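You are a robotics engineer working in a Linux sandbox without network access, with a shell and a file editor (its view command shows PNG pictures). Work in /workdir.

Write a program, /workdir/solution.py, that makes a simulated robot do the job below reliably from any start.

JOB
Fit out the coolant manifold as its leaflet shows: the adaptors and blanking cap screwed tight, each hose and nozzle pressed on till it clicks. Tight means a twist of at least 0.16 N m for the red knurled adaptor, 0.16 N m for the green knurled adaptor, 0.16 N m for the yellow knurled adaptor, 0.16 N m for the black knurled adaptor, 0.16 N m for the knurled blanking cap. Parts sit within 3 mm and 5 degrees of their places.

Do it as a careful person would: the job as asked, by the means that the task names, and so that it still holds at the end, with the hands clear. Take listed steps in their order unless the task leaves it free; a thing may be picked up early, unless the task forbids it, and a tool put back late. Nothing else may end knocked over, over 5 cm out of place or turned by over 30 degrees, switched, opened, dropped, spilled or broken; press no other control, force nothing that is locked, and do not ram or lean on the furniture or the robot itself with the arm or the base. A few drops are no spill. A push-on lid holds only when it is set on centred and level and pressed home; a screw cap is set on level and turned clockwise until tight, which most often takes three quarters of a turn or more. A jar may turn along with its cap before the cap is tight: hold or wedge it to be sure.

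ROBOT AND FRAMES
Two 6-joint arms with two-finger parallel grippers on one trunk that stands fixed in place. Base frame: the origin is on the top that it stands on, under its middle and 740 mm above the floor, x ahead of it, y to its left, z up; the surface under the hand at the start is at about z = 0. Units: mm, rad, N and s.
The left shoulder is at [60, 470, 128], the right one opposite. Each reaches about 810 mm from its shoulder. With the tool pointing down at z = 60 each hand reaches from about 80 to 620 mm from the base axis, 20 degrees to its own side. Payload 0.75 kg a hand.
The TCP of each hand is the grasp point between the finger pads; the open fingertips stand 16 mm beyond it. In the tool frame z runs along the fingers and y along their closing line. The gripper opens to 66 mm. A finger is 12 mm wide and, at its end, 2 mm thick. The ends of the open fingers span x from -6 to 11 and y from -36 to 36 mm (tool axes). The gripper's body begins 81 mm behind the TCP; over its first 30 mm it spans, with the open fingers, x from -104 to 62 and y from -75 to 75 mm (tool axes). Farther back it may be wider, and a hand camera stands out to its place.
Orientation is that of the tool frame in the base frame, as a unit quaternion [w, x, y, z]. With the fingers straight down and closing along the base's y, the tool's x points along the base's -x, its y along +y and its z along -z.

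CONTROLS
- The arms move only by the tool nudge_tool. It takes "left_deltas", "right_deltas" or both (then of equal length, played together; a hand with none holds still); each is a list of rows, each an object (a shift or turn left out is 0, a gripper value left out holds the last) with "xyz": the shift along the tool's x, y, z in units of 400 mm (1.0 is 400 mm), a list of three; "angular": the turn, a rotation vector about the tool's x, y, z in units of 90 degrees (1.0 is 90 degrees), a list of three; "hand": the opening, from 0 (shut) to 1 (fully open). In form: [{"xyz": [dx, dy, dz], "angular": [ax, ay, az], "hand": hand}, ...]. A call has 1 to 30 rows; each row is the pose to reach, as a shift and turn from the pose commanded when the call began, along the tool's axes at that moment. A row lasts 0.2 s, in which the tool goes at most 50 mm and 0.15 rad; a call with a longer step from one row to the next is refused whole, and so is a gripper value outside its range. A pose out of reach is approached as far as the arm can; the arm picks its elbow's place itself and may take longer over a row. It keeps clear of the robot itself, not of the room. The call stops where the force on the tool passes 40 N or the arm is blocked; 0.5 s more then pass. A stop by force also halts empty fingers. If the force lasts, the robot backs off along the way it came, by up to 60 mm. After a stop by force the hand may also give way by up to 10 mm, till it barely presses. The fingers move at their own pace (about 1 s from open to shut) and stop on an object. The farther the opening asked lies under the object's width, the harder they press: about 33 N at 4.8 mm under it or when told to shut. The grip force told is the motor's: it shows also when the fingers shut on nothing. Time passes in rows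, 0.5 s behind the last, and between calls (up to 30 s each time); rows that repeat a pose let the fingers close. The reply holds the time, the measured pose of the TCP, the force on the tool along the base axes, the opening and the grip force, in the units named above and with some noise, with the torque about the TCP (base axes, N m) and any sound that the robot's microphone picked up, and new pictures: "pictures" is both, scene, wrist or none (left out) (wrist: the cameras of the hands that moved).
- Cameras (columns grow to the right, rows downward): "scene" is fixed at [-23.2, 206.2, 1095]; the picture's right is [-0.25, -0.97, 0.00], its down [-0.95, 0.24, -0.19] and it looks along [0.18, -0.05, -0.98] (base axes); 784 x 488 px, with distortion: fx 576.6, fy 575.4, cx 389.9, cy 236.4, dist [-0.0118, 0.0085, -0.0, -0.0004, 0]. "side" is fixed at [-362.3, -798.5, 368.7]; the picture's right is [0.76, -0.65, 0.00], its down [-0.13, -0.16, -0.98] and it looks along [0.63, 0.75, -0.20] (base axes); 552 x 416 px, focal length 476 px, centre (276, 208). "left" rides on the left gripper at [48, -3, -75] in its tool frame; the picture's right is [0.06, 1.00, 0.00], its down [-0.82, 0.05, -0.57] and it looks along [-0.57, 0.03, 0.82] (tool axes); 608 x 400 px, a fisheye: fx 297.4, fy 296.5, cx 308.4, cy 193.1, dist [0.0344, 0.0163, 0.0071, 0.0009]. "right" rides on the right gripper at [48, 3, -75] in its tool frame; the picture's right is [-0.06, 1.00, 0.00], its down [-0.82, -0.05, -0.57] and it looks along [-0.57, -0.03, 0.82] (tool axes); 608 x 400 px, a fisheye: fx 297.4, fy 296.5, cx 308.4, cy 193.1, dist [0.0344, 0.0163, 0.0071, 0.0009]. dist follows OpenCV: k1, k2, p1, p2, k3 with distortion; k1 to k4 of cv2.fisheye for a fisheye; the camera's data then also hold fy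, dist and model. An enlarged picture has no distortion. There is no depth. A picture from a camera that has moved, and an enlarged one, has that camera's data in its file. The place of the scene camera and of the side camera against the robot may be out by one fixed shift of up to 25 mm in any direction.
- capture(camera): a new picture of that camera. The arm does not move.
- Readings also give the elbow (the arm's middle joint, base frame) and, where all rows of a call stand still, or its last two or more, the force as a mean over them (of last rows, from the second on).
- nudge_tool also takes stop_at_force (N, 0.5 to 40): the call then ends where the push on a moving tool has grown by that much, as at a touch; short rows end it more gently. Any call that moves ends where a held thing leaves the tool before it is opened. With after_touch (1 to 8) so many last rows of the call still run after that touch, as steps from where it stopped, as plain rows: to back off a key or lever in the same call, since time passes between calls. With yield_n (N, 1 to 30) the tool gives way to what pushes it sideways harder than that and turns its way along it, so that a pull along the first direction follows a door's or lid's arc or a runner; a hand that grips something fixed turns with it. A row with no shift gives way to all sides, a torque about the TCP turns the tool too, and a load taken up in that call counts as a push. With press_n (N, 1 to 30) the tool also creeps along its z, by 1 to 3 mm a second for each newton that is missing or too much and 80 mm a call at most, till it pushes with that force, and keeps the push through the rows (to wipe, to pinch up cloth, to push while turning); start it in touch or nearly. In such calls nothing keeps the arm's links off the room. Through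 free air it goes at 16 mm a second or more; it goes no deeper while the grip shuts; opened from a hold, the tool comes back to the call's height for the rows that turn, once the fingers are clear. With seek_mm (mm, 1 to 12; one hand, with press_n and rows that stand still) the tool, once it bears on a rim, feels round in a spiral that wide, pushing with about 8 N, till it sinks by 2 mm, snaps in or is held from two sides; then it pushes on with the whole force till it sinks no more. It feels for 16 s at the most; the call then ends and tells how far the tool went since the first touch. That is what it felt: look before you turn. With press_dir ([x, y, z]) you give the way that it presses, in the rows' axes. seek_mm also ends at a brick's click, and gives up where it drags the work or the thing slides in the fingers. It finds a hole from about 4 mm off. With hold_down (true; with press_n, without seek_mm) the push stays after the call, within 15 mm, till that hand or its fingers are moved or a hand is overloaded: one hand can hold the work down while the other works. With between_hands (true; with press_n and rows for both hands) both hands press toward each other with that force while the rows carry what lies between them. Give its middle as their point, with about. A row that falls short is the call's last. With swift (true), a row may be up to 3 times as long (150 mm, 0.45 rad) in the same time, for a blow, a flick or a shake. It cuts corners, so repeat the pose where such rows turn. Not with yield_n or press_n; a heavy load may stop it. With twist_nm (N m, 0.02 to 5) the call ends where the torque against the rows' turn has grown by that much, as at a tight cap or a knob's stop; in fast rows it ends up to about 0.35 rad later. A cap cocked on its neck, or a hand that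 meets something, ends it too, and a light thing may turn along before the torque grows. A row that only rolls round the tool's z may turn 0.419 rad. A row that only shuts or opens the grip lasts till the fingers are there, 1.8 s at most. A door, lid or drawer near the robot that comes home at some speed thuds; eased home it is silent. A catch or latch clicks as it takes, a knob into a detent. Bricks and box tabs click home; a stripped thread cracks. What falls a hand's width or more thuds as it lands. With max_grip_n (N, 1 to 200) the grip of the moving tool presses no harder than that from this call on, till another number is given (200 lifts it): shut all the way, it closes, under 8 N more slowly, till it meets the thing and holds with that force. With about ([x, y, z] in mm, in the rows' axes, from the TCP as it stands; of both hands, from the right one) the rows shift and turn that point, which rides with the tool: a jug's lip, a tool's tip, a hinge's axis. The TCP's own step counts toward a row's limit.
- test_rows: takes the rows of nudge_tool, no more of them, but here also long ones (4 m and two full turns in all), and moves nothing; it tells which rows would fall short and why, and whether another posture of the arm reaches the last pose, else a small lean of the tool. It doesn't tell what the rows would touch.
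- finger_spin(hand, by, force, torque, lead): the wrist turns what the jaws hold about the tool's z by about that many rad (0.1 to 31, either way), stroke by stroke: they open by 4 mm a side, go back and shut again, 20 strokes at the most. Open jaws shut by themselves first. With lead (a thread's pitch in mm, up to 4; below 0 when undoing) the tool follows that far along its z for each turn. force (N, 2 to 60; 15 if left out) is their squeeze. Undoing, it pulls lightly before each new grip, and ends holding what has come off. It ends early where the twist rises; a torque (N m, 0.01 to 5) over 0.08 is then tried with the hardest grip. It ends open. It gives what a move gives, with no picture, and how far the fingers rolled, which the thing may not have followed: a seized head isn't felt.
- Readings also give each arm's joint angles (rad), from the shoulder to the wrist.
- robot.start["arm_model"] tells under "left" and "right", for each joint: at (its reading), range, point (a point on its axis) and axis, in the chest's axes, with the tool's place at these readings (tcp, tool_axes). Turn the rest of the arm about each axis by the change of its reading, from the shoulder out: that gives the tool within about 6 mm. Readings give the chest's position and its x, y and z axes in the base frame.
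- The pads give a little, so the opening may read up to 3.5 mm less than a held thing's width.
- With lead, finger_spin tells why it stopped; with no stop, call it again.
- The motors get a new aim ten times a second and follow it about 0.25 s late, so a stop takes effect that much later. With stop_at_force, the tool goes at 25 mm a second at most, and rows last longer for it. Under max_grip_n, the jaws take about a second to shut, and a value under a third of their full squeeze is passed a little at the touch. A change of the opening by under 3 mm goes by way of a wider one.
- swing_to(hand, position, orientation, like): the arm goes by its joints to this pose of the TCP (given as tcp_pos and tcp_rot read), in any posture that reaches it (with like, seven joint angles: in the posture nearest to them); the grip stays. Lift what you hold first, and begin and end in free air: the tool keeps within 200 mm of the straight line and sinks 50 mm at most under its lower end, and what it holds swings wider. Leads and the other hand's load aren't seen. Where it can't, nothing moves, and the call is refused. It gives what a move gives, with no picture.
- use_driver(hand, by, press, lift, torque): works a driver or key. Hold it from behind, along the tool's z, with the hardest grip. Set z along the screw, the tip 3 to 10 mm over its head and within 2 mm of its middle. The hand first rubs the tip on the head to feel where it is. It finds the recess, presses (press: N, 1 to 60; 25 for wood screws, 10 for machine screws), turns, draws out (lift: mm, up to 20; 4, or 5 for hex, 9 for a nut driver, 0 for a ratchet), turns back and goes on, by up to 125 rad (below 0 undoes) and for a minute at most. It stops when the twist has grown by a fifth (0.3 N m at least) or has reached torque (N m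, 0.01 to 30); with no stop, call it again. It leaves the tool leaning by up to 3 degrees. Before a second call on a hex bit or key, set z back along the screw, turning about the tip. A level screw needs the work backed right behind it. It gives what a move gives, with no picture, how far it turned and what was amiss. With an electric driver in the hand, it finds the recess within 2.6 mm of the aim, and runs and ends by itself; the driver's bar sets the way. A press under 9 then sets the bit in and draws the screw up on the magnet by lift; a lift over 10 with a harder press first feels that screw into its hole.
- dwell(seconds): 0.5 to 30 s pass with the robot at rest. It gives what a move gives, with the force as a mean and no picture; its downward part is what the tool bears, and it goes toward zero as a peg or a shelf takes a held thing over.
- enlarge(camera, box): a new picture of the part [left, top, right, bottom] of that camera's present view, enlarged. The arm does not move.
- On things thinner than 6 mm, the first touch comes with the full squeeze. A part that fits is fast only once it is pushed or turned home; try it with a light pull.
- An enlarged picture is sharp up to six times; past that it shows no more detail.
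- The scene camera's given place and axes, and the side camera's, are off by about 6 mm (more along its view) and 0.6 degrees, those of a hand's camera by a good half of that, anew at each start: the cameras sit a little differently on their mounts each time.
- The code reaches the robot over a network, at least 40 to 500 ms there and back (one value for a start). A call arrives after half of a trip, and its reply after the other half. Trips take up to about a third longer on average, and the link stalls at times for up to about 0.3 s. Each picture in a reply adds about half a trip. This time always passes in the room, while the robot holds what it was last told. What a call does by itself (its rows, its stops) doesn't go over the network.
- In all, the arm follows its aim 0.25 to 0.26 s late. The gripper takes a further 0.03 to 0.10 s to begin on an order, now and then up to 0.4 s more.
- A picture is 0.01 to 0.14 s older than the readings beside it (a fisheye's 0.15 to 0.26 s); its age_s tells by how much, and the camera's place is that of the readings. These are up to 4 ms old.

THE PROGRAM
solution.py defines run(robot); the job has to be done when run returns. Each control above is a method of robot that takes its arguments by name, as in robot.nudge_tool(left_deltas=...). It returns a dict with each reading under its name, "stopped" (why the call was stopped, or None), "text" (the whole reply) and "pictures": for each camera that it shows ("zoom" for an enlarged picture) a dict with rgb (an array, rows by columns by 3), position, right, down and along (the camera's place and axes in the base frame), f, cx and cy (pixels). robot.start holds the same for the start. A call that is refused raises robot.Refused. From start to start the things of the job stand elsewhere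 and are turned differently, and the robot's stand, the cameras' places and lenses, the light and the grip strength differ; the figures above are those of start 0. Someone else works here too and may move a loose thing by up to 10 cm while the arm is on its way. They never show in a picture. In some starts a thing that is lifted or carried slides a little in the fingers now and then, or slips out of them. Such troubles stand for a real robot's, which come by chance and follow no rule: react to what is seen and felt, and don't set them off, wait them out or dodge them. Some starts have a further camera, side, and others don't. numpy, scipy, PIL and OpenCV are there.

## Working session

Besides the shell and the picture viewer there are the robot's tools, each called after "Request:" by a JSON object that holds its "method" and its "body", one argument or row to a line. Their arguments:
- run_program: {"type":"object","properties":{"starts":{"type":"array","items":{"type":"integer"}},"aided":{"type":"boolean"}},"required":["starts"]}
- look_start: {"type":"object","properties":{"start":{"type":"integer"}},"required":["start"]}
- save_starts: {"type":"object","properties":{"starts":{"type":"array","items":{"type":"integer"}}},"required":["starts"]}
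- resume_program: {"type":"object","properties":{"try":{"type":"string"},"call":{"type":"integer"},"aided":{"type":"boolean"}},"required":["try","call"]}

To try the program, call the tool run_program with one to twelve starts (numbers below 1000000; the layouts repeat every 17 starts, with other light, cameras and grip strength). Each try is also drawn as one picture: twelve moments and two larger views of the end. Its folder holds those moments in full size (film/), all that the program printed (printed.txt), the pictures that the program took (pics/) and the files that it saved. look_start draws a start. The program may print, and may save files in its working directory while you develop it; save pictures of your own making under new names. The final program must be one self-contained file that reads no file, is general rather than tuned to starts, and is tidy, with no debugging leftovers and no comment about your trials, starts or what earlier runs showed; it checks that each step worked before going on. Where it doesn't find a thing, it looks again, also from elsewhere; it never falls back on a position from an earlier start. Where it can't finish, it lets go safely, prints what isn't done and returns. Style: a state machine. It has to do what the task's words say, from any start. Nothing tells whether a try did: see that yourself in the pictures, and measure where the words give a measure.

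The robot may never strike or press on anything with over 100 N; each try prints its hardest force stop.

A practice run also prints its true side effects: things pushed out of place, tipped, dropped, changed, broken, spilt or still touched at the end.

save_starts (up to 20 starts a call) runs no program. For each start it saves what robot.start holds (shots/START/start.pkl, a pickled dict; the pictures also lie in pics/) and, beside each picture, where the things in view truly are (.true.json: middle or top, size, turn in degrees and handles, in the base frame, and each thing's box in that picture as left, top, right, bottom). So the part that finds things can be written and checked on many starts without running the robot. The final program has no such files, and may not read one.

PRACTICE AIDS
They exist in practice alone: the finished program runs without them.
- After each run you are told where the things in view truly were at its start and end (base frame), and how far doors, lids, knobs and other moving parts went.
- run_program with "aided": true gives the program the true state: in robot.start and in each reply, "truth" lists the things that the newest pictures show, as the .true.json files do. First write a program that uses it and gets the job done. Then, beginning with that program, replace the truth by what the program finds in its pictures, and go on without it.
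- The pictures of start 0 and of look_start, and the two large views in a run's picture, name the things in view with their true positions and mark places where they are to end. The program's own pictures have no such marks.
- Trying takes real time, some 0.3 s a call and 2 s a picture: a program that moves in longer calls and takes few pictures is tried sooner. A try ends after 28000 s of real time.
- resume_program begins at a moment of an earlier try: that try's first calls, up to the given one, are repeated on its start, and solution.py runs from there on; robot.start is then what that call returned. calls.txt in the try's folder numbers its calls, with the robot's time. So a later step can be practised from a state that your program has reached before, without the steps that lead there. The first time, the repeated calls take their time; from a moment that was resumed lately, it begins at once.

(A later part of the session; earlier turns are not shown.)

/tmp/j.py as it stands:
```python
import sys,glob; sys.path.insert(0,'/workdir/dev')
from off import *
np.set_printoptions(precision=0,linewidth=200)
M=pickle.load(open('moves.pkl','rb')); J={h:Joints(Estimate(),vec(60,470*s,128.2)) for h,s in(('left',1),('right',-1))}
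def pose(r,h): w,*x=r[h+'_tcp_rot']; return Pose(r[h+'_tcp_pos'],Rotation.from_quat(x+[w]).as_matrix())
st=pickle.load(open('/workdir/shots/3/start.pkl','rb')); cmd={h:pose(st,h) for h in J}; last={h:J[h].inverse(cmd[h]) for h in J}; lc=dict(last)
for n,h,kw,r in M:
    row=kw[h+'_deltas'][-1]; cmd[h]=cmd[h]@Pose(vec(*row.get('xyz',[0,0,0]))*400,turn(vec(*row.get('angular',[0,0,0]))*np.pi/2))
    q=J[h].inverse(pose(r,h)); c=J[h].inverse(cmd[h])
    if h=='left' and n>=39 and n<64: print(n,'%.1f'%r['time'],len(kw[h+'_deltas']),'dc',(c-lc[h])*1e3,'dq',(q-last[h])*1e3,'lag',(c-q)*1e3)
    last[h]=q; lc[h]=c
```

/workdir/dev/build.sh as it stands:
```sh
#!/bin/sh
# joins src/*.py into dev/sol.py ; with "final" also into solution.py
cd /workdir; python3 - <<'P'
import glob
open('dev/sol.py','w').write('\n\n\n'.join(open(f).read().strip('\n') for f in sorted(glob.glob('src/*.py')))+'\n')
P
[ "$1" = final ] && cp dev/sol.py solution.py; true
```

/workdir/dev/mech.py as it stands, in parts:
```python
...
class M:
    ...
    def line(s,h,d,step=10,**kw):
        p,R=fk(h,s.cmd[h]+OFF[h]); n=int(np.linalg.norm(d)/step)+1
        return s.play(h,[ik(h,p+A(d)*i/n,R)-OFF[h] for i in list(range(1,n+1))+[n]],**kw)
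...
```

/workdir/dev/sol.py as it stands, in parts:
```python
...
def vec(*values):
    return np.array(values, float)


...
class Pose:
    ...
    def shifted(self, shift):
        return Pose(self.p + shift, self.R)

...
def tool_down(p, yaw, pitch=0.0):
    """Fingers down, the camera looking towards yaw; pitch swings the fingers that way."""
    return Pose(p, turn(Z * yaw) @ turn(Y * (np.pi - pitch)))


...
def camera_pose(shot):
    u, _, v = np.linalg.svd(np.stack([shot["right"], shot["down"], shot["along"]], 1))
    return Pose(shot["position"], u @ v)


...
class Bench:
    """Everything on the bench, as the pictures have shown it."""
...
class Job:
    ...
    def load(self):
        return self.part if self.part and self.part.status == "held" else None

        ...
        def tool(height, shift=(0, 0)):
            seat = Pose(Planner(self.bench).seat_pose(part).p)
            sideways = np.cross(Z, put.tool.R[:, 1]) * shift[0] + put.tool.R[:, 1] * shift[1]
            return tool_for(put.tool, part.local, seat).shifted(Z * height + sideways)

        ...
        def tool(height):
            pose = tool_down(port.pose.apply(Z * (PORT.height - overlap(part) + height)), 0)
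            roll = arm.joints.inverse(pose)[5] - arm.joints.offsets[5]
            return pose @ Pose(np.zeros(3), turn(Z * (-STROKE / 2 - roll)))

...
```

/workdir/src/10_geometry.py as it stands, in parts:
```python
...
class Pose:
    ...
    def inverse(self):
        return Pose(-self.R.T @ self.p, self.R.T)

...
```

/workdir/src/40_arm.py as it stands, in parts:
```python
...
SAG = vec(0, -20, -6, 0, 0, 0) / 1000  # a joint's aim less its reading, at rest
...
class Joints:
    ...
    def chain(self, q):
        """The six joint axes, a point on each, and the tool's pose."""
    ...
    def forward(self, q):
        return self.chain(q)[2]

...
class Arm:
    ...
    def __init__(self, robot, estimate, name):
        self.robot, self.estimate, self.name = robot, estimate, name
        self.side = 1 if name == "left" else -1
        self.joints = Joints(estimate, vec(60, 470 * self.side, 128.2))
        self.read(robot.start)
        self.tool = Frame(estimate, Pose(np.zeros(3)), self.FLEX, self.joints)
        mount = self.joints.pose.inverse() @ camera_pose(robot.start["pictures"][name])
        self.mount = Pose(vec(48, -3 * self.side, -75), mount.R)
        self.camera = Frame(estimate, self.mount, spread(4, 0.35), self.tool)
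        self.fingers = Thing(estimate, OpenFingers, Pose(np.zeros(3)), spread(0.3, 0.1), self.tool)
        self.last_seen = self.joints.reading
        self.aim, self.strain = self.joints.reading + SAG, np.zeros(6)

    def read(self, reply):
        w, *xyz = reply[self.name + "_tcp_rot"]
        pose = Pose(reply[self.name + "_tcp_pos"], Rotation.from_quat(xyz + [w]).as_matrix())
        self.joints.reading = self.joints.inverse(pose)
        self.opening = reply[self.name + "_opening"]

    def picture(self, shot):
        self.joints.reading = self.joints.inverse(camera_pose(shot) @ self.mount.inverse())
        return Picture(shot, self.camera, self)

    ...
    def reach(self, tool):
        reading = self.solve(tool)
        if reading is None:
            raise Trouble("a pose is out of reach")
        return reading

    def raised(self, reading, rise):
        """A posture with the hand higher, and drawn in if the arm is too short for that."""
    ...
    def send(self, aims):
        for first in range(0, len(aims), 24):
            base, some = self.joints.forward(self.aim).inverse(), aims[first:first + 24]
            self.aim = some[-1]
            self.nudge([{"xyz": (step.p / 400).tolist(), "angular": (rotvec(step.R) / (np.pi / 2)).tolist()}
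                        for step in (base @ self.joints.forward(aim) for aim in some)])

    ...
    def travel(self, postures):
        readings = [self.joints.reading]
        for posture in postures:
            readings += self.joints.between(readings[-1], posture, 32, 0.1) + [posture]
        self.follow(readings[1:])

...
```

```bash
cd /workdir/runs/020_start3; cat >> /tmp/j.py <<'P'
print()
prev=None
for n,h,kw,r in M:
    if h=='left' and 39<=n<63:
        q=J[h].inverse(pose(r,h)); a=np.delete(vec(*r[h+'_joint angles']),2)*vec(-1,1,1,-1,1,-1)
        if prev is not None: print(n,'ja',(a-prev)*1e3,'ik-ja',(q-a)*1e3,r[h+'_tcp_pos'],r[h+'_tcp_rot'],np.round(J[h].forward(a).p-r[h+'_tcp_pos'],1).tolist())
        prev=a
P
python3 /tmp/j.py | sed -n '/^$/,$p'
```

```text
41 ja [ 0.  2. -5.  0.  3. -8.] ik-ja [-0.  2. -4.  1.  3. -3.] [471.9, 55.5, 63.2] [-0.085, -0.654, 0.747, -0.082] [-0.2, 0.0, 0.1]
42 ja [ -2.   0.  12.   0. -16.   3.] ik-ja [-1. -2.  3.  2. -2. -3.] [470.9, 54.5, 59.9] [-0.084, -0.653, 0.748, -0.085] [0.3, 0.1, -0.0]
43 ja [-2.  0.  0.  0.  6.  7.] ik-ja [-1. -0. -0.  0.  1. -1.] [469.1, 54.2, 59.9] [-0.085, -0.649, 0.752, -0.082] [0.4, 0.3, -0.2]
44 ja [-2. -2. -5.  0.  7.  0.] ik-ja [ 1. -1.  2.  0. -1.  0.] [468.8, 54.2, 62.0] [-0.085, -0.648, 0.753, -0.082] [-0.3, -0.5, 0.3]
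46 ja [  0.   0.  23.   0. -35.   4.] ik-ja [ 0. -1. -0.  1. -1. -1.] [470.4, 52.9, 56.2] [-0.083, -0.648, 0.751, -0.089] [-0.5, 0.1, -0.4]
47 ja [  0.   6.  10.  -4. -11.   1.] ik-ja [ 0. -3.  2.  3. -2. -2.] [469.6, 53.5, 50.6] [-0.084, -0.65, 0.751, -0.087] [-0.6, -0.5, -1.1]
48 ja [ 0.  3.  9.  7. -9.  0.] ik-ja [ 1. -1.  2.  0.  1. -1.] [469.4, 55.2, 44.7] [-0.082, -0.65, 0.751, -0.083] [0.0, -0.7, 0.1]
49 ja [ 0. 16.  0. -3.  0.  7.] ik-ja [ 1. -1.  1.  1.  1. -1.] [468.1, 55.6, 36.0] [-0.084, -0.648, 0.753, -0.076] [-0.1, -0.6, -0.4]
50 ja [ 0.  0.  0. -2. -1. -1.] ik-ja [ 0. -1. -1.  3.  1. -3.] [468.4, 55.0, 36.3] [-0.084, -0.649, 0.752, -0.077] [-0.5, -0.4, -0.6]
51 ja [ 0.  0.  0.  0. -2.  0.] ik-ja [ 0. -0. -3.  2.  3. -3.] [468.8, 54.7, 36.7] [-0.084, -0.649, 0.752, -0.078] [-0.6, -0.4, -1.0]
52 ja [  2. -14.   0.  -2.  -7.   0.] ik-ja [-1. -1.  4.  1. -4. -2.] [470.5, 53.0, 43.8] [-0.084, -0.649, 0.751, -0.089] [0.3, 0.2, 0.3]
53 ja [ 0. -2.  1.  4.  2. -2.] ik-ja [ 1. -1.  4. -1. -2. -1.] [470.7, 54.7, 44.0] [-0.083, -0.65, 0.751, -0.087] [0.2, -0.6, 0.8]
54 ja [ 0.  0. -1.  0. 12.  0.] ik-ja [ 0.  2. -4.  0.  4. -4.] [469.4, 55.5, 44.6] [-0.084, -0.65, 0.751, -0.081] [-0.1, -0.1, 0.2]
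56 ja [  0.   0.  15.  -2. -21.   2.] ik-ja [ 1. -0.  1.  1. -1. -2.] [469.8, 55.6, 40.1] [-0.083, -0.65, 0.75, -0.085] [-0.3, -0.6, 0.5]
57 ja [  0.   4.   7.   2. -14.   1.] ik-ja [ 1.  1. -1.  0.  2. -1.] [470.6, 55.5, 36.2] [-0.082, -0.65, 0.75, -0.086] [-0.3, -0.5, 0.1]
58 ja [ -3.   8.   7.   0. -14.   2.] ik-ja [ 1.  1. -1. -0.  2. -1.] [469.4, 54.2, 29.4] [-0.082, -0.649, 0.751, -0.085] [-0.0, -0.4, 0.3]
59 ja [ 0. 14. 11.  0. -7.  4.] ik-ja [-1.  0.  1.  1. -3. -3.] [467.3, 55.6, 17.9] [-0.082, -0.65, 0.752, -0.078] [-0.1, 0.3, 0.4]
60 ja [  0.   0.   0.   0. -10.   0.] ik-ja [-1. -0.  1.  2. -1. -4.] [468.7, 54.7, 18.2] [-0.081, -0.65, 0.751, -0.082] [0.1, -0.1, 0.3]
61 ja [ 0.  0.  9. -5. -6.  1.] ik-ja [ 0.  0. -0. -0.  0.  1.] [467.3, 54.8, 15.8] [-0.084, -0.649, 0.751, -0.081] [0.1, 0.0, 0.2]
62 ja [  0. -28. -84.  12. 128. -29.] ik-ja [-1.  0. -1.  1.  2. -1.] [466.1, 56.1, 55.6] [-0.083, -0.651, 0.751, -0.071] [0.5, 0.2, -0.0]
```

```bash
cd /workdir; python3 - <<'P'
s=open('src/40_arm.py').read()
old=s[s.index('    def read(self, reply):'):s.index('    def picture(self, shot):')]
new='''    def read(self, reply):
        """The joint angles, refined so that they give the finer position reading."""
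        reading = np.delete(reply[self.name + "_joint angles"], 2) * vec(-self.side, 1, 1, -self.side, 1, -self.side)
        axes, points, pose = self.joints.chain(reading)
        motion = np.cross(axes, pose.p - points).T
        self.joints.reading = reading + np.linalg.pinv(motion) @ (reply[self.name + "_tcp_pos"] - pose.p)
        self.opening = reply[self.name + "_opening"]

'''
s=s.replace(old,new)
s=s.replace('''        mount = self.joints.pose.inverse() @ camera_pose(robot.start["pictures"][name])''','''        mount = self.joints.pose.inverse() @ camera_pose(robot.start["pictures"][name])''')
open('src/40_arm.py','w').write(s)
P
dev/build.sh
cat > solution.py <<'P'
import sys,time,pickle; sys.path.insert(0,'/workdir/dev')
from sol import *
np.set_printoptions(precision=1,suppress=True,linewidth=200)
def run(robot):
    b=Bench(robot); t0=time.time(); f=open('log.txt','w')
    for a in b.arms:
        a.travel([a.raised(a.joints.reading,max(300-a.tool.pose.p[2],0)),a.reach(tool_down(vec(270,450*a.side,300),0))])
    for a,p,yaw in ((b.arms[0],vec(335,100,150),0.3),(b.arms[0],vec(200,230,140),1.5),(b.arms[1],vec(300,-20,150),0)):
        if a.side<0: b.arms[0].travel([b.arms[0].reach(tool_down(vec(270,450,300),0))])
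        goal=tool_down(p,yaw); a.travel([a.reach(goal.shifted(Z*40))])
        for step in (8,4):
            side=vec(.012,0,0,.02,0,.02); bias=np.zeros(6); out=[]
            def path(zs): return [a.reach(goal.shifted(Z*z))+side*np.clip(z/24,0,1)+SAG+bias for z in zs]
            for it in range(5):
                zs=[24,24]+list(np.arange(24-step,-.1,-step))+([-step*k for k in range(1,8//step+1)] if it==4 else [])
                a.send(path(zs+zs[-1:]))
                e=a.tool.pose.p-goal.shifted(Z*zs[-1]).p; out.append(e)
                bias+=a.reach(goal.shifted(Z*zs[-1]))-a.joints.reading
            r=robot.dwell(seconds=2); a.read(r)
            print(a.name,step,*out,'dwell',a.tool.pose.p-goal.shifted(Z*-8).p-e,'bias',bias*1e3,file=f,flush=True)
    print('robot',r['time'],'real',time.time()-t0,'cpu',time.process_time())
P
```

```text
(no output)
```

Request:
{"method": "run_program", "body": {
  "starts": [3,4,6,9]
}}

```text
start 3: the program ran to its end; ended at 107 s after 43 calls; force stops 0; side effects: none; picture: runs/021_start3/film.png
truly, at the start (base frame, mm): red knurled adaptor middle [469.0, 50.0, 16.0], turned -74.0 degrees; longest hose middle [460.0, -147.0, 60.0], turned -82.0 degrees; cone nozzle middle [421.0, -65.0, 18.0], turned 126.0 degrees; green knurled adaptor middle [398.0, 366.0, 16.0], turned -35.0 degrees; medium hose middle [275.0, -282.0, 30.0], turned 103.0 degrees; needle nozzle middle [203.0, -141.0, 25.0], turned -142.0 degrees; yellow knurled adaptor middle [214.0, 335.0, 16.0], turned 36.0 degrees; short hose middle [535.0, -248.0, 22.0], turned -35.0 degrees; flare nozzle middle [191.0, -199.0, 18.0], turned -112.0 degrees; black knurled adaptor middle [165.0, -30.0, 16.0], turned -137.0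 degrees; long hose middle [465.0, -61.0, 39.0], turned 121.0 degrees; stub nozzle middle [378.0, 57.0, 12.0], turned -66.0 degrees; knurled blanking cap middle [206.0, 178.0, 9.0], turned -18.0 degrees; brass bush middle [375.0, -465.0, 26.0], turned -90.0 degrees; knurled nut middle [455.0, -465.0, 20.0], turned -90.0 degrees; wheel arbor middle [455.0, -385.0, 104.0], turned -90.0 degrees
truly, at the end (base frame, mm): red knurled adaptor middle [469.0, 50.0, 16.0], turned -74.0 degrees; longest hose middle [460.0, -147.0, 60.0], turned -82.0 degrees; cone nozzle middle [421.0, -65.0, 18.0], turned 126.0 degrees; green knurled adaptor middle [398.0, 366.0, 16.0], turned -35.0 degrees; medium hose middle [275.0, -282.0, 30.0], turned 103.0 degrees; needle nozzle middle [203.0, -141.0, 25.0], turned -142.0 degrees; yellow knurled adaptor middle [214.0, 335.0, 16.0], turned 36.0 degrees; short hose middle [535.0, -248.0, 22.0], turned -35.0 degrees; flare nozzle middle [191.0, -199.0, 18.0], turned -112.0 degrees; black knurled adaptor middle [165.0, -30.0, 16.0], turned -137.0 degrees; long hose middle [465.0, -61.0, 39.0], turned 121.0 degrees; stub nozzle middle [378.0, 57.0, 12.0], turned -66.0 degrees; knurled blanking cap middle [206.0, 178.0, 9.0], turned -18.0 degrees; hose board middle [375.0, -189.0, 10.0], turned -82.0 degrees; fittings board middle [350.0, 245.0, 9.0], turned -90.0 degrees; address label middle [238.0, 650.0, 75.0], turned -90.0 degrees
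robot 106.5 real 135.3231816291809 cpu 0.487756715

start 4: the program ran to its end; ended at 109 s after 43 calls; force stops 0; side effects: none; picture: runs/021_start4/film.png
truly, at the start (base frame, mm): red knurled adaptor middle [363.0, 338.0, 28.0], turned -31.0 degrees; longest hose middle [455.0, -158.0, 60.0], turned -90.0 degrees; cone nozzle middle [427.0, -263.0, 18.0], turned -32.0 degrees; green knurled adaptor middle [412.0, 90.0, 16.0], turned 125.0 degrees; medium hose middle [350.0, -180.0, 42.0], turned -103.0 degrees; needle nozzle middle [477.0, 10.0, 25.0], turned -9.0 degrees; yellow knurled adaptor middle [270.0, 120.0, 16.0], turned -92.0 degrees; short hose middle [247.0, -48.0, 22.0], turned 66.0 degrees; flare nozzle middle [176.0, -205.0, 18.0], turned 87.0 degrees; black knurled adaptor middle [260.0, 18.0, 16.0], turned -46.0 degrees; long hose middle [516.0, -224.0, 39.0], turned -102.0 degrees; stub nozzle middle [394.0, -2.0, 12.0], turned 9.0 degrees; knurled blanking cap middle [198.0, 172.0, 9.0], turned -33.0 degrees; hose board middle [365.0, -188.0, 10.0], turned -90.0 degrees; fittings board middle [356.0, 282.0, 9.0], turned -86.0 degrees; coolant header leaflet middle [612.0, 17.0, 133.0], turned -89.0 degrees
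truly, at the end (base frame, mm): red knurled adaptor middle [363.0, 338.0, 28.0], turned -31.0 degrees; longest hose middle [455.0, -158.0, 60.0], turned -90.0 degrees; cone nozzle middle [427.0, -263.0, 18.0], turned -32.0 degrees; green knurled adaptor middle [412.0, 90.0, 16.0], turned 125.0 degrees; medium hose middle [350.0, -180.0, 42.0], turned -103.0 degrees; needle nozzle middle [477.0, 10.0, 25.0], turned -9.0 degrees; yellow knurled adaptor middle [270.0, 120.0, 16.0], turned -92.0 degrees; short hose middle [247.0, -48.0, 22.0], turned 66.0 degrees; flare nozzle middle [176.0, -205.0, 18.0], turned 87.0 degrees; black knurled adaptor middle [260.0, 18.0, 16.0], turned -46.0 degrees; long hose middle [516.0, -224.0, 39.0], turned -102.0 degrees; stub nozzle middle [394.0, -2.0, 12.0], turned 9.0 degrees; knurled blanking cap middle [198.0, 172.0, 9.0], turned -33.0 degrees; hose board middle [365.0, -188.0, 10.0], turned -90.0 degrees; address label middle [238.0, 650.0, 75.0], turned -90.0 degrees; coolant header leaflet middle [612.0, 17.0, 133.0], turned -89.0 degrees
robot 109.1 real 140.75859117507935 cpu 0.517494082

start 6: the program ran to its end; ended at 109 s after 43 calls; force stops 0; side effects: none; picture: runs/021_start6/film.png
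truly, at the start (base frame, mm): red knurled adaptor middle [246.0, 184.0, 28.0], turned -59.0 degrees; longest hose middle [419.0, -170.0, 60.0], turned -90.0 degrees; cone nozzle middle [436.0, -99.0, 18.0], turned 34.0 degrees; green knurled adaptor middle [174.0, -25.0, 16.0], turned -50.0 degrees; medium hose middle [279.0, -292.0, 30.0], turned -6.0 degrees; needle nozzle middle [299.0, 51.0, 25.0], turned 142.0 degrees; yellow knurled adaptor middle [460.0, 66.0, 16.0], turned -173.0 degrees; short hose middle [452.0, -38.0, 22.0], turned -99.0 degrees; flare nozzle middle [323.0, -133.0, 27.0], turned 42.0 degrees; black knurled adaptor middle [302.0, 368.0, 16.0], turned 135.0 degrees; long hose middle [498.0, -138.0, 39.0], turned -179.0 degrees; stub nozzle middle [276.0, -7.0, 12.0], turned 108.0 degrees; knurled blanking cap middle [468.0, 6.0, 9.0], turned 24.0 degrees; fittings board middle [302.0, 242.0, 9.0], turned -87.0 degrees; coolant header leaflet middle [599.0, 153.0, 133.0], turned -89.0 degrees; hose board middle [329.0, -200.0, 10.0], turned -90.0 degrees
truly, at the end (base frame, mm): red knurled adaptor middle [246.0, 184.0, 28.0], turned -59.0 degrees; longest hose middle [419.0, -170.0, 60.0], turned -90.0 degrees; cone nozzle middle [436.0, -99.0, 18.0], turned 34.0 degrees; green knurled adaptor middle [174.0, -25.0, 16.0], turned -50.0 degrees; medium hose middle [279.0, -292.0, 30.0], turned -6.0 degrees; needle nozzle middle [299.0, 51.0, 25.0], turned 142.0 degrees; yellow knurled adaptor middle [460.0, 66.0, 16.0], turned -173.0 degrees; short hose middle [452.0, -38.0, 22.0], turned -99.0 degrees; flare nozzle middle [323.0, -133.0, 27.0], turned 42.0 degrees; black knurled adaptor middle [302.0, 368.0, 16.0], turned 135.0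 degrees; long hose middle [498.0, -138.0, 39.0], turned -179.0 degrees; stub nozzle middle [276.0, -7.0, 12.0], turned 108.0 degrees; knurled blanking cap middle [468.0, 6.0, 9.0], turned 24.0 degrees; hose board middle [329.0, -200.0, 10.0], turned -90.0 degrees; fittings board middle [302.0, 242.0, 9.0], turned -87.0 degrees; label feeder middle [286.0, 650.0, 38.0], turned -90.0 degrees
robot 108.9 real 145.09917545318604 cpu 0.497028999

start 9: the program ran to its end; ended at 109 s after 43 calls; force stops 0; side effects: none; picture: runs/021_start9/film.png
truly, at the start (base frame, mm): red knurled adaptor middle [334.0, 281.0, 28.0], turned 96.0 degrees; longest hose middle [369.0, -143.0, 60.0], turned -90.0 degrees; cone nozzle middle [247.0, -164.0, 30.0], turned -32.0 degrees; green knurled adaptor middle [442.0, 194.0, 16.0], turned 5.0 degrees; medium hose middle [431.0, -187.0, 10.0], turned 92.0 degrees; needle nozzle middle [370.0, 84.0, 25.0], turned -39.0 degrees; yellow knurled adaptor middle [129.0, 239.0, 16.0], turned 63.0 degrees; short hose middle [292.0, -261.0, 22.0], turned -141.0 degrees; flare nozzle middle [143.0, -156.0, 18.0], turned 153.0 degrees; black knurled adaptor middle [348.0, 4.0, 16.0], turned -67.0 degrees; long hose middle [231.0, -70.0, 39.0], turned -118.0 degrees; stub nozzle middle [98.0, -214.0, 11.0], turned 69.0 degrees; knurled blanking cap middle [226.0, 51.0, 9.0], turned -108.0 degrees; wheel arbor middle [405.0, -335.0, 104.0], turned -90.0 degrees; knurled nut middle [405.0, -415.0, 20.0], turned -90.0 degrees; brass bush middle [325.0, -415.0, 26.0], turned -90.0 degrees
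truly, at the end (base frame, mm): red knurled adaptor middle [334.0, 281.0, 28.0], turned 96.0 degrees; longest hose middle [369.0, -143.0, 60.0], turned -90.0 degrees; cone nozzle middle [247.0, -164.0, 30.0], turned -32.0 degrees; green knurled adaptor middle [442.0, 194.0, 16.0], turned 5.0 degrees; medium hose middle [431.0, -187.0, 10.0], turned 92.0 degrees; needle nozzle middle [370.0, 84.0, 25.0], turned -39.0 degrees; yellow knurled adaptor middle [129.0, 239.0, 16.0], turned 63.0 degrees; short hose middle [292.0, -261.0, 22.0], turned -141.0 degrees; flare nozzle middle [143.0, -156.0, 18.0], turned 153.0 degrees; black knurled adaptor middle [348.0, 4.0, 16.0], turned -67.0 degrees; long hose middle [231.0, -70.0, 39.0], turned -118.0 degrees; stub nozzle middle [98.0, -214.0, 11.0], turned 69.0 degrees; knurled blanking cap middle [226.0, 51.0, 9.0], turned -108.0 degrees; hose board middle [279.0, -173.0, 10.0], turned -90.0 degrees; coolant header leaflet middle [576.0, 34.0, 133.0], turned -90.0 degrees; fittings board middle [325.0, 314.0, 9.0], turned -95.0 degrees
robot 108.7 real 142.80335354804993 cpu 0.57885625
```

```bash
cd /workdir/runs; cat 021*/log.txt
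```

```text
left 8 [0.8 2.3 1.6] [-0.   1.1  1.5] [ 0.5 -0.3  0.6] [-0.6 -0.3 -1.7] [-0.5  0.3 -1. ] dwell [-0.   0.1 -0.4] bias [ -8.3   9.7 -11.7   9.1   3.3  -8.2]
left 4 [-0.   2.9 -5.4] [ 1.   0.7 -1.2] [-0.  -0.6  5.6] [-0.8  0.1 -0.2] [-0.3 -0.3  4.3] dwell [-0.3  0.1 -0.5] bias [ -7.7  10.8  -6.4   9.8  -2.7 -14.2]
left 8 [-1.5  0.2  3.7] [ 0.1 -0.5  0.2] [ 0.9  0.2 -0.6] [-0.3  0.   0.1] [-0.4 -0.4 -0.7] dwell [-0.3  0.2 -0.5] bias [ 0.8 12.3 -2.5  5.6  3.8  3.4]
left 4 [-0.4 -0.1  4.3] [-0.1  0.2 -0.5] [-1.2 -0.7 -0.3] [0.7 1.  0.8] [-0.1 -0.2 -0.2] dwell [-0.3  0.3 -0.8] bias [ 2.1 14.3  0.4  1.4 -3.2  5.4]
right 8 [ 0.3  3.  -4.9] [-0.4 -0.9 -4.9] [-0.2  1.   4.4] [ 0.  -0.6 -1. ] [1.  0.7 3. ] dwell [-0.  -0.2  0.1] bias [  3.  -19.4  21.7 -12.1  -7.8   7.2]
right 4 [-0.5  2.3  4.8] [-0.3  0.2  1. ] [ 0.6  0.2 -2.1] [ 0.2 -0.3 -2.7] [-0.5 -0.3 -4.9] dwell [-0.  -0.2  0.1] bias [  1.1 -13.6  10.  -10.   -2.5   5.2]
left 8 [2.6 1.9 3.2] [-0.9 -0.6 -0.3] [0.4 0.4 0.5] [ 0.6 -0.1  0. ] [-1.1  0.2 -0.5] dwell [-0.3  0.1 -0.7] bias [-6.7  6.   0.4  3.8 -2.1 -7.2]
left 4 [2.2 1.4 1.6] [-0.5  0.7 -3.7] [ 1.8 -0.2 -0.3] [-1.1  0.6 -0.2] [-0.2 -0.4 -0.3] dwell [-0.3  0.1 -0.2] bias [ -7.9  -4.1  -3.5   3.2   2.1 -11.2]
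left 8 [-0.6 -0.9  4.2] [-0.8 -0.3 -0.8] [ 0.7  0.4 -0.7] [-0.1  0.   2. ] [-0.9  0.3 -1. ] dwell [-0.2  0.1 -0.4] bias [ 1.9 11.8  1.4  6.3 -3.2  3.4]
left 4 [-0.5 -0.8  3.4] [0.2 0.  1.2] [-0.6  0.5 -0.7] [ 0.8 -0.3 -0.3] [-1.  -0.4 -0.7] dwell [-0.2  0.2 -0.5] bias [ 1.5  8.3  2.1  5.4 -0.8  1.4]
right 8 [-0.5 -1.  -7.2] [ 0.9 -0.4 -2. ] [-0.7  0.1  0.2] [-0.3  0.7  2.1] [ 0.2 -1.9  1.3] dwell [-0.  -0.1  0.3] bias [ 3.6 -7.5 -6.  -5.1 -6.5 -5.8]
right 4 [-0.3 -1.4  0.9] [-0.1  0.1  2.2] [-0.2 -1.3  0.7] [-0.7  0.6 -1.6] [1.4 0.5 2.4] dwell [-0.  -0.4 -0.5] bias [ 4.9 11.7 -4.6 -8.5 -0.7  1.2]
left 8 [0.2 1.  1.4] [ 1.2 -2.   0.7] [-0.1  2.  -4.5] [-0.7 -0.3 -2.1] [-0.2 -0.4  2. ] dwell [-0.2  0.2 -0.4] bias [-2.8 -4.4 -1.7  3.9  1.5 -6.2]
left 4 [0.8 1.3 0.2] [ 0.3 -0.4  1.2] [-0.9 -0.4 -1.7] [-0.8 -0.5  0.2] [2.5 1.  3.5] dwell [-0.4 -0.  -0.7] bias [ -5.8   5.6   2.7   2.9  -1.2 -11.2]
left 8 [-1.4 -2.9  3.8] [ 1.5  1.2 -2.7] [-1.8  0.2  1.1] [-0.8 -0.7  0.9] [ 0.1 -0.3 -1.6] dwell [-0.2  0.2 -0.5] bias [10.1  6.9 -1.6  2.8  8.1  9.4]
left 4 [ 0.3 -2.3  2.5] [-1.3  1.9 -0.3] [-0.  -1.1  0.3] [-1.2 -0.9 -1. ] [ 0.2 -0.2  0.4] dwell [-0.1  0.3 -0.8] bias [8.7 4.8 2.  3.2 3.5 9.4]
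right 8 [-0.9 -2.6  1.4] [ 1.1 -0.9  0.8] [1.5 0.2 2. ] [ 1.1 -0.2 -1.8] [-2.4  0.8 -2.8] dwell [ 0.1 -0.1 -0.2] bias [  3.3   9.4 -17.3  -0.2   8.    1.2]
right 4 [ 0.5 -2.6 -7.2] [-1.3  1.6  1.6] [ 1.5 -1.9  1.6] [-1.1  0.4 -1.3] [ 1.7 -1.3 -0.1] dwell [-0.1 -0.1  0.1] bias [  7.1   2.  -21.5  -3.3   8.7   4.2]
left 8 [2.6 2.6 0.6] [-0.5 -0.5  0.9] [ 0.1  1.1 -2. ] [ 0.9 -0.2  0. ] [-0.9 -0.4 -0.4] dwell [-0.2  0.  -0.6] bias [-9.5  3.4 -8.3  5.4  6.5 -7.2]
left 4 [ 1.6  1.9 -1.7] [-0.1 -0.4 -0.7] [0.4 0.6 0.2] [-0.1 -0.1 -0.7] [0.8 0.5 2.6] dwell [-0.7 -0.1 -0.7] bias [-9.5  0.2 -1.4  4.  -0.8 -2.2]
left 8 [0.7 0.6 3.7] [-0.1  0.2 -0.6] [-0.4  0.1 -0.1] [0.5 0.4 1. ] [-0.8 -0.6 -0.7] dwell [-0.4  0.2 -0.5] bias [ -8.1  11.8   0.1  10.4  -2.5 -11.6]
left 4 [-0.2  0.6  2.6] [ 1.  -0.6  0.2] [-0.1  0.4  0.2] [-0.9  0.2  0.1] [ 0.1 -0.3 -0.1] dwell [-0.3  0.3 -0.5] bias [ -7.4   9.6   1.1  10.5  -2.6 -14.6]
right 8 [-3.3  2.5 -3.2] [-0.5  0.1 -5.5] [ 0.3 -0.9 -1.9] [-0.   0.4  3.2] [-0.   0.2  0.3] dwell [ 0.1 -0.3  0.1] bias [ -0.3 -12.8  -2.1 -20.    3.   -0.8]
right 4 [-4.3  2.1 -0.4] [ 0.4 -1.   1.1] [0.6 1.  0.7] [-0.8 -0.3 -0.6] [1.3 0.3 1. ] dwell [-0.1 -0.1 -0.6] bias [ -1.2   5.3  -3.1 -14.4   6.4   4.2]
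```

```bash
cd /workdir; cat > solution.py <<'P'
import sys,time,pickle; sys.path.insert(0,'/workdir/dev')
from sol import *
np.set_printoptions(precision=1,suppress=True,linewidth=200)
def run(robot):
    b=Bench(robot); a=b.arms[0]; rec=[]; f=open('log.txt','w')
    a.travel([a.raised(a.joints.reading,max(300-a.tool.pose.p[2],0)),a.reach(tool_down(vec(270,450*a.side,300),0))])
    q=a.reach(tool_down(vec(335,130,150),0.3)); a.travel([q]); robot.dwell(seconds=2)
    step=vec(1.5,3,2,2,2,2)/1e3; aim=a.aim.copy()
    for d in [1]*18+[-1]*30+[1]*20:
        aim=aim+d*step; a.send([aim]); rec.append((aim.copy(),a.joints.reading.copy()))
    pickle.dump(rec,open('stairs.pkl','wb'))
    amp=vec(10,28,18,14,14,12)/1e3; rng=np.random.default_rng(0)
    for shape in ([1,-.85,.7,-.55,.4,-.25,0],[1,1,-.8,-.8,.6,.6,-.4,-.4,0],[.6,-.6,.5,-.5,.4,-.4,0]):
        E=[]
        for it in range(6):
            a.send([q+SAG+rng.choice([-1,1],6)*amp*1.5]*2)
            a.send([q+SAG+k*amp for k in shape]); E.append(np.r_[(a.joints.reading-q)*1e3,a.tool.pose.p-a.joints.forward(q).p])
        print(shape,'mean',np.mean(E,0),'sd',np.std(E,0),file=f,flush=True)
P
```

```text
(no output)
```

Request:
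{"method": "run_program", "body": {
  "starts": [3,6]
}}

```text
start 3: the program crashed; ended at 87 s after 85 calls; force stops 0; side effects: none; picture: runs/022_start3/film.png
truly, at the start (base frame, mm): red knurled adaptor middle [469.0, 50.0, 16.0], turned -74.0 degrees; longest hose middle [460.0, -147.0, 60.0], turned -82.0 degrees; cone nozzle middle [421.0, -65.0, 18.0], turned 126.0 degrees; green knurled adaptor middle [398.0, 366.0, 16.0], turned -35.0 degrees; medium hose middle [275.0, -282.0, 30.0], turned 103.0 degrees; needle nozzle middle [203.0, -141.0, 25.0], turned -142.0 degrees; yellow knurled adaptor middle [214.0, 335.0, 16.0], turned 36.0 degrees; short hose middle [535.0, -248.0, 22.0], turned -35.0 degrees; flare nozzle middle [191.0, -199.0, 18.0], turned -112.0 degrees; black knurled adaptor middle [165.0, -30.0, 16.0], turned -137.0 degrees; long hose middle [465.0, -61.0, 39.0], turned 121.0 degrees; stub nozzle middle [378.0, 57.0, 12.0], turned -66.0 degrees; knurled blanking cap middle [206.0, 178.0, 9.0], turned -18.0 degrees; brass bush middle [375.0, -465.0, 26.0], turned -90.0 degrees; knurled nut middle [455.0, -465.0, 20.0], turned -90.0 degrees; wheel arbor middle [455.0, -385.0, 104.0], turned -90.0 degrees
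truly, at the end (base frame, mm): red knurled adaptor middle [469.0, 50.0, 16.0], turned -74.0 degrees; longest hose middle [460.0, -147.0, 60.0], turned -82.0 degrees; cone nozzle middle [421.0, -65.0, 18.0], turned 126.0 degrees; green knurled adaptor middle [398.0, 366.0, 16.0], turned -35.0 degrees; medium hose middle [275.0, -282.0, 30.0], turned 103.0 degrees; needle nozzle middle [203.0, -141.0, 25.0], turned -142.0 degrees; yellow knurled adaptor middle [214.0, 335.0, 16.0], turned 36.0 degrees; short hose middle [535.0, -248.0, 22.0], turned -35.0 degrees; flare nozzle middle [191.0, -199.0, 18.0], turned -112.0 degrees; black knurled adaptor middle [165.0, -30.0, 16.0], turned -137.0 degrees; long hose middle [465.0, -61.0, 39.0], turned 121.0 degrees; stub nozzle middle [378.0, 57.0, 12.0], turned -66.0 degrees; knurled blanking cap middle [206.0, 178.0, 9.0], turned -18.0 degrees; fittings board middle [350.0, 245.0, 9.0], turned -90.0 degrees; brass bush middle [375.0, -465.0, 26.0], turned -90.0 degrees; knurled nut middle [455.0, -465.0, 20.0], turned -90.0 degrees
Traceback (most recent call last):
  File "solution.py", line 17, in run
    a.send([q+SAG+k*amp for k in shape]); E.append(np.r_[(a.joints.reading-q)*1e3,a.tool.pose.p-a.joints.forward(q).p])
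    ~~~~~~^^^^^^^^^^^^^^^^^^^^^^^^^^^^^^
  File "/workdir/dev/sol.py", line 875, in send
    self.nudge([{"xyz": (step.p / 400).tolist(), "angular": (rotvec(step.R) / (np.pi / 2)).tolist()}
    ~~~~~~~~~~^^^^^^^^^^^^^^^^^^^^^^^^^^^^^^^^^^^^^^^^^^^^^^^^^^^^^^^^^^^^^^^^^^^^^^^^^^^^^^^^^^^^^^
  File "/workdir/dev/sol.py", line 863, in nudge
    reply = self.robot.nudge_tool(**{self.name + "_deltas": rows}, **options)
Refused: row 1 steps farther than a row can; nothing moved

start 6: the program crashed; ended at 88 s after 85 calls; force stops 0; side effects: none; picture: runs/022_start6/film.png
truly, at the start (base frame, mm): red knurled adaptor middle [246.0, 184.0, 28.0], turned -59.0 degrees; longest hose middle [419.0, -170.0, 60.0], turned -90.0 degrees; cone nozzle middle [436.0, -99.0, 18.0], turned 34.0 degrees; green knurled adaptor middle [174.0, -25.0, 16.0], turned -50.0 degrees; medium hose middle [279.0, -292.0, 30.0], turned -6.0 degrees; needle nozzle middle [299.0, 51.0, 25.0], turned 142.0 degrees; yellow knurled adaptor middle [460.0, 66.0, 16.0], turned -173.0 degrees; short hose middle [452.0, -38.0, 22.0], turned -99.0 degrees; flare nozzle middle [323.0, -133.0, 27.0], turned 42.0 degrees; black knurled adaptor middle [302.0, 368.0, 16.0], turned 135.0 degrees; long hose middle [498.0, -138.0, 39.0], turned -179.0 degrees; stub nozzle middle [276.0, -7.0, 12.0], turned 108.0 degrees; knurled blanking cap middle [468.0, 6.0, 9.0], turned 24.0 degrees; fittings board middle [302.0, 242.0, 9.0], turned -87.0 degrees; coolant header leaflet middle [599.0, 153.0, 133.0], turned -89.0 degrees; hose board middle [329.0, -200.0, 10.0], turned -90.0 degrees
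truly, at the end (base frame, mm): red knurled adaptor middle [246.0, 184.0, 28.0], turned -59.0 degrees; longest hose middle [419.0, -170.0, 60.0], turned -90.0 degrees; cone nozzle middle [436.0, -99.0, 18.0], turned 34.0 degrees; green knurled adaptor middle [174.0, -25.0, 16.0], turned -50.0 degrees; medium hose middle [279.0, -292.0, 30.0], turned -6.0 degrees; needle nozzle middle [299.0, 51.0, 25.0], turned 142.0 degrees; yellow knurled adaptor middle [460.0, 66.0, 16.0], turned -173.0 degrees; short hose middle [452.0, -38.0, 22.0], turned -99.0 degrees; flare nozzle middle [323.0, -133.0, 27.0], turned 42.0 degrees; black knurled adaptor middle [302.0, 368.0, 16.0], turned 135.0 degrees; long hose middle [498.0, -138.0, 39.0], turned -179.0 degrees; stub nozzle middle [276.0, -7.0, 12.0], turned 108.0 degrees; knurled blanking cap middle [468.0, 6.0, 9.0], turned 24.0 degrees; fittings board middle [302.0, 242.0, 9.0], turned -87.0 degrees; coolant header leaflet middle [599.0, 153.0, 133.0], turned -89.0 degrees; hose board middle [329.0, -200.0, 10.0], turned -90.0 degrees
Traceback (most recent call last):
  File "solution.py", line 17, in run
    a.send([q+SAG+k*amp for k in shape]); E.append(np.r_[(a.joints.reading-q)*1e3,a.tool.pose.p-a.joints.forward(q).p])
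    ~~~~~~^^^^^^^^^^^^^^^^^^^^^^^^^^^^^^
  File "/workdir/dev/sol.py", line 875, in send
    self.nudge([{"xyz": (step.p / 400).tolist(), "angular": (rotvec(step.R) / (np.pi / 2)).tolist()}
    ~~~~~~~~~~^^^^^^^^^^^^^^^^^^^^^^^^^^^^^^^^^^^^^^^^^^^^^^^^^^^^^^^^^^^^^^^^^^^^^^^^^^^^^^^^^^^^^^
  File "/workdir/dev/sol.py", line 863, in nudge
    reply = self.robot.nudge_tool(**{self.name + "_deltas": rows}, **options)
Refused: row 1 steps farther than a row can; nothing moved
```

```bash
cd /workdir/runs; cat 022*/log.txt; cat > /tmp/pl.py <<'P'
import pickle,glob,numpy as np,cv2
rows=[]
for d in sorted(glob.glob('022*')):
    rec=pickle.load(open(d+'/stairs.pkl','rb')); C=np.array([r[0] for r in rec]); Q=np.array([r[1] for r in rec]); ims=[]
    for j in range(6):
        im=np.full((260,230,3),255,np.uint8); c=(C[:,j]-C[:,j].mean())*1e3; q=(Q[:,j]-Q[:,j].mean())*1e3; k=2.4 if j==1 else 3.6
        for g in range(-50,51,10): cv2.line(im,(0,int(130-k*g)),(230,int(130-k*g)),(225,225,225))
        for v,col in((c,(0,0,255)),(q,(255,0,0))): cv2.polylines(im,[np.c_[5+np.arange(len(v))*3.2,130-k*v].astype(np.int32)],False,col)
        cv2.putText(im,f'j{j} lag{(C-Q)[:,j].mean()*1e3:.0f}',(2,12),0,.45,0); ims.append(im)
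    rows.append(np.hstack(ims))
cv2.imwrite('/workdir/v/a.png',np.vstack(rows))
P
python3 /tmp/pl.py
```

```text
[1, -0.85, 0.7, -0.55, 0.4, -0.25, 0] mean [ 8.5  0.7 13.2 -9.3 -5.9 10.4  0.1  2.8 -4.2] sd [1.3 4.2 2.2 1.1 1.8 1.4 0.6 0.8 2. ]
[1, -0.85, 0.7, -0.55, 0.4, -0.25, 0] mean [ 2.7  4.  10.8 -6.8 -7.8  5.9 -0.8  0.8 -4.9] sd [1.4 3.9 5.  0.6 4.4 1.9 0.2 0.9 2.9]
```

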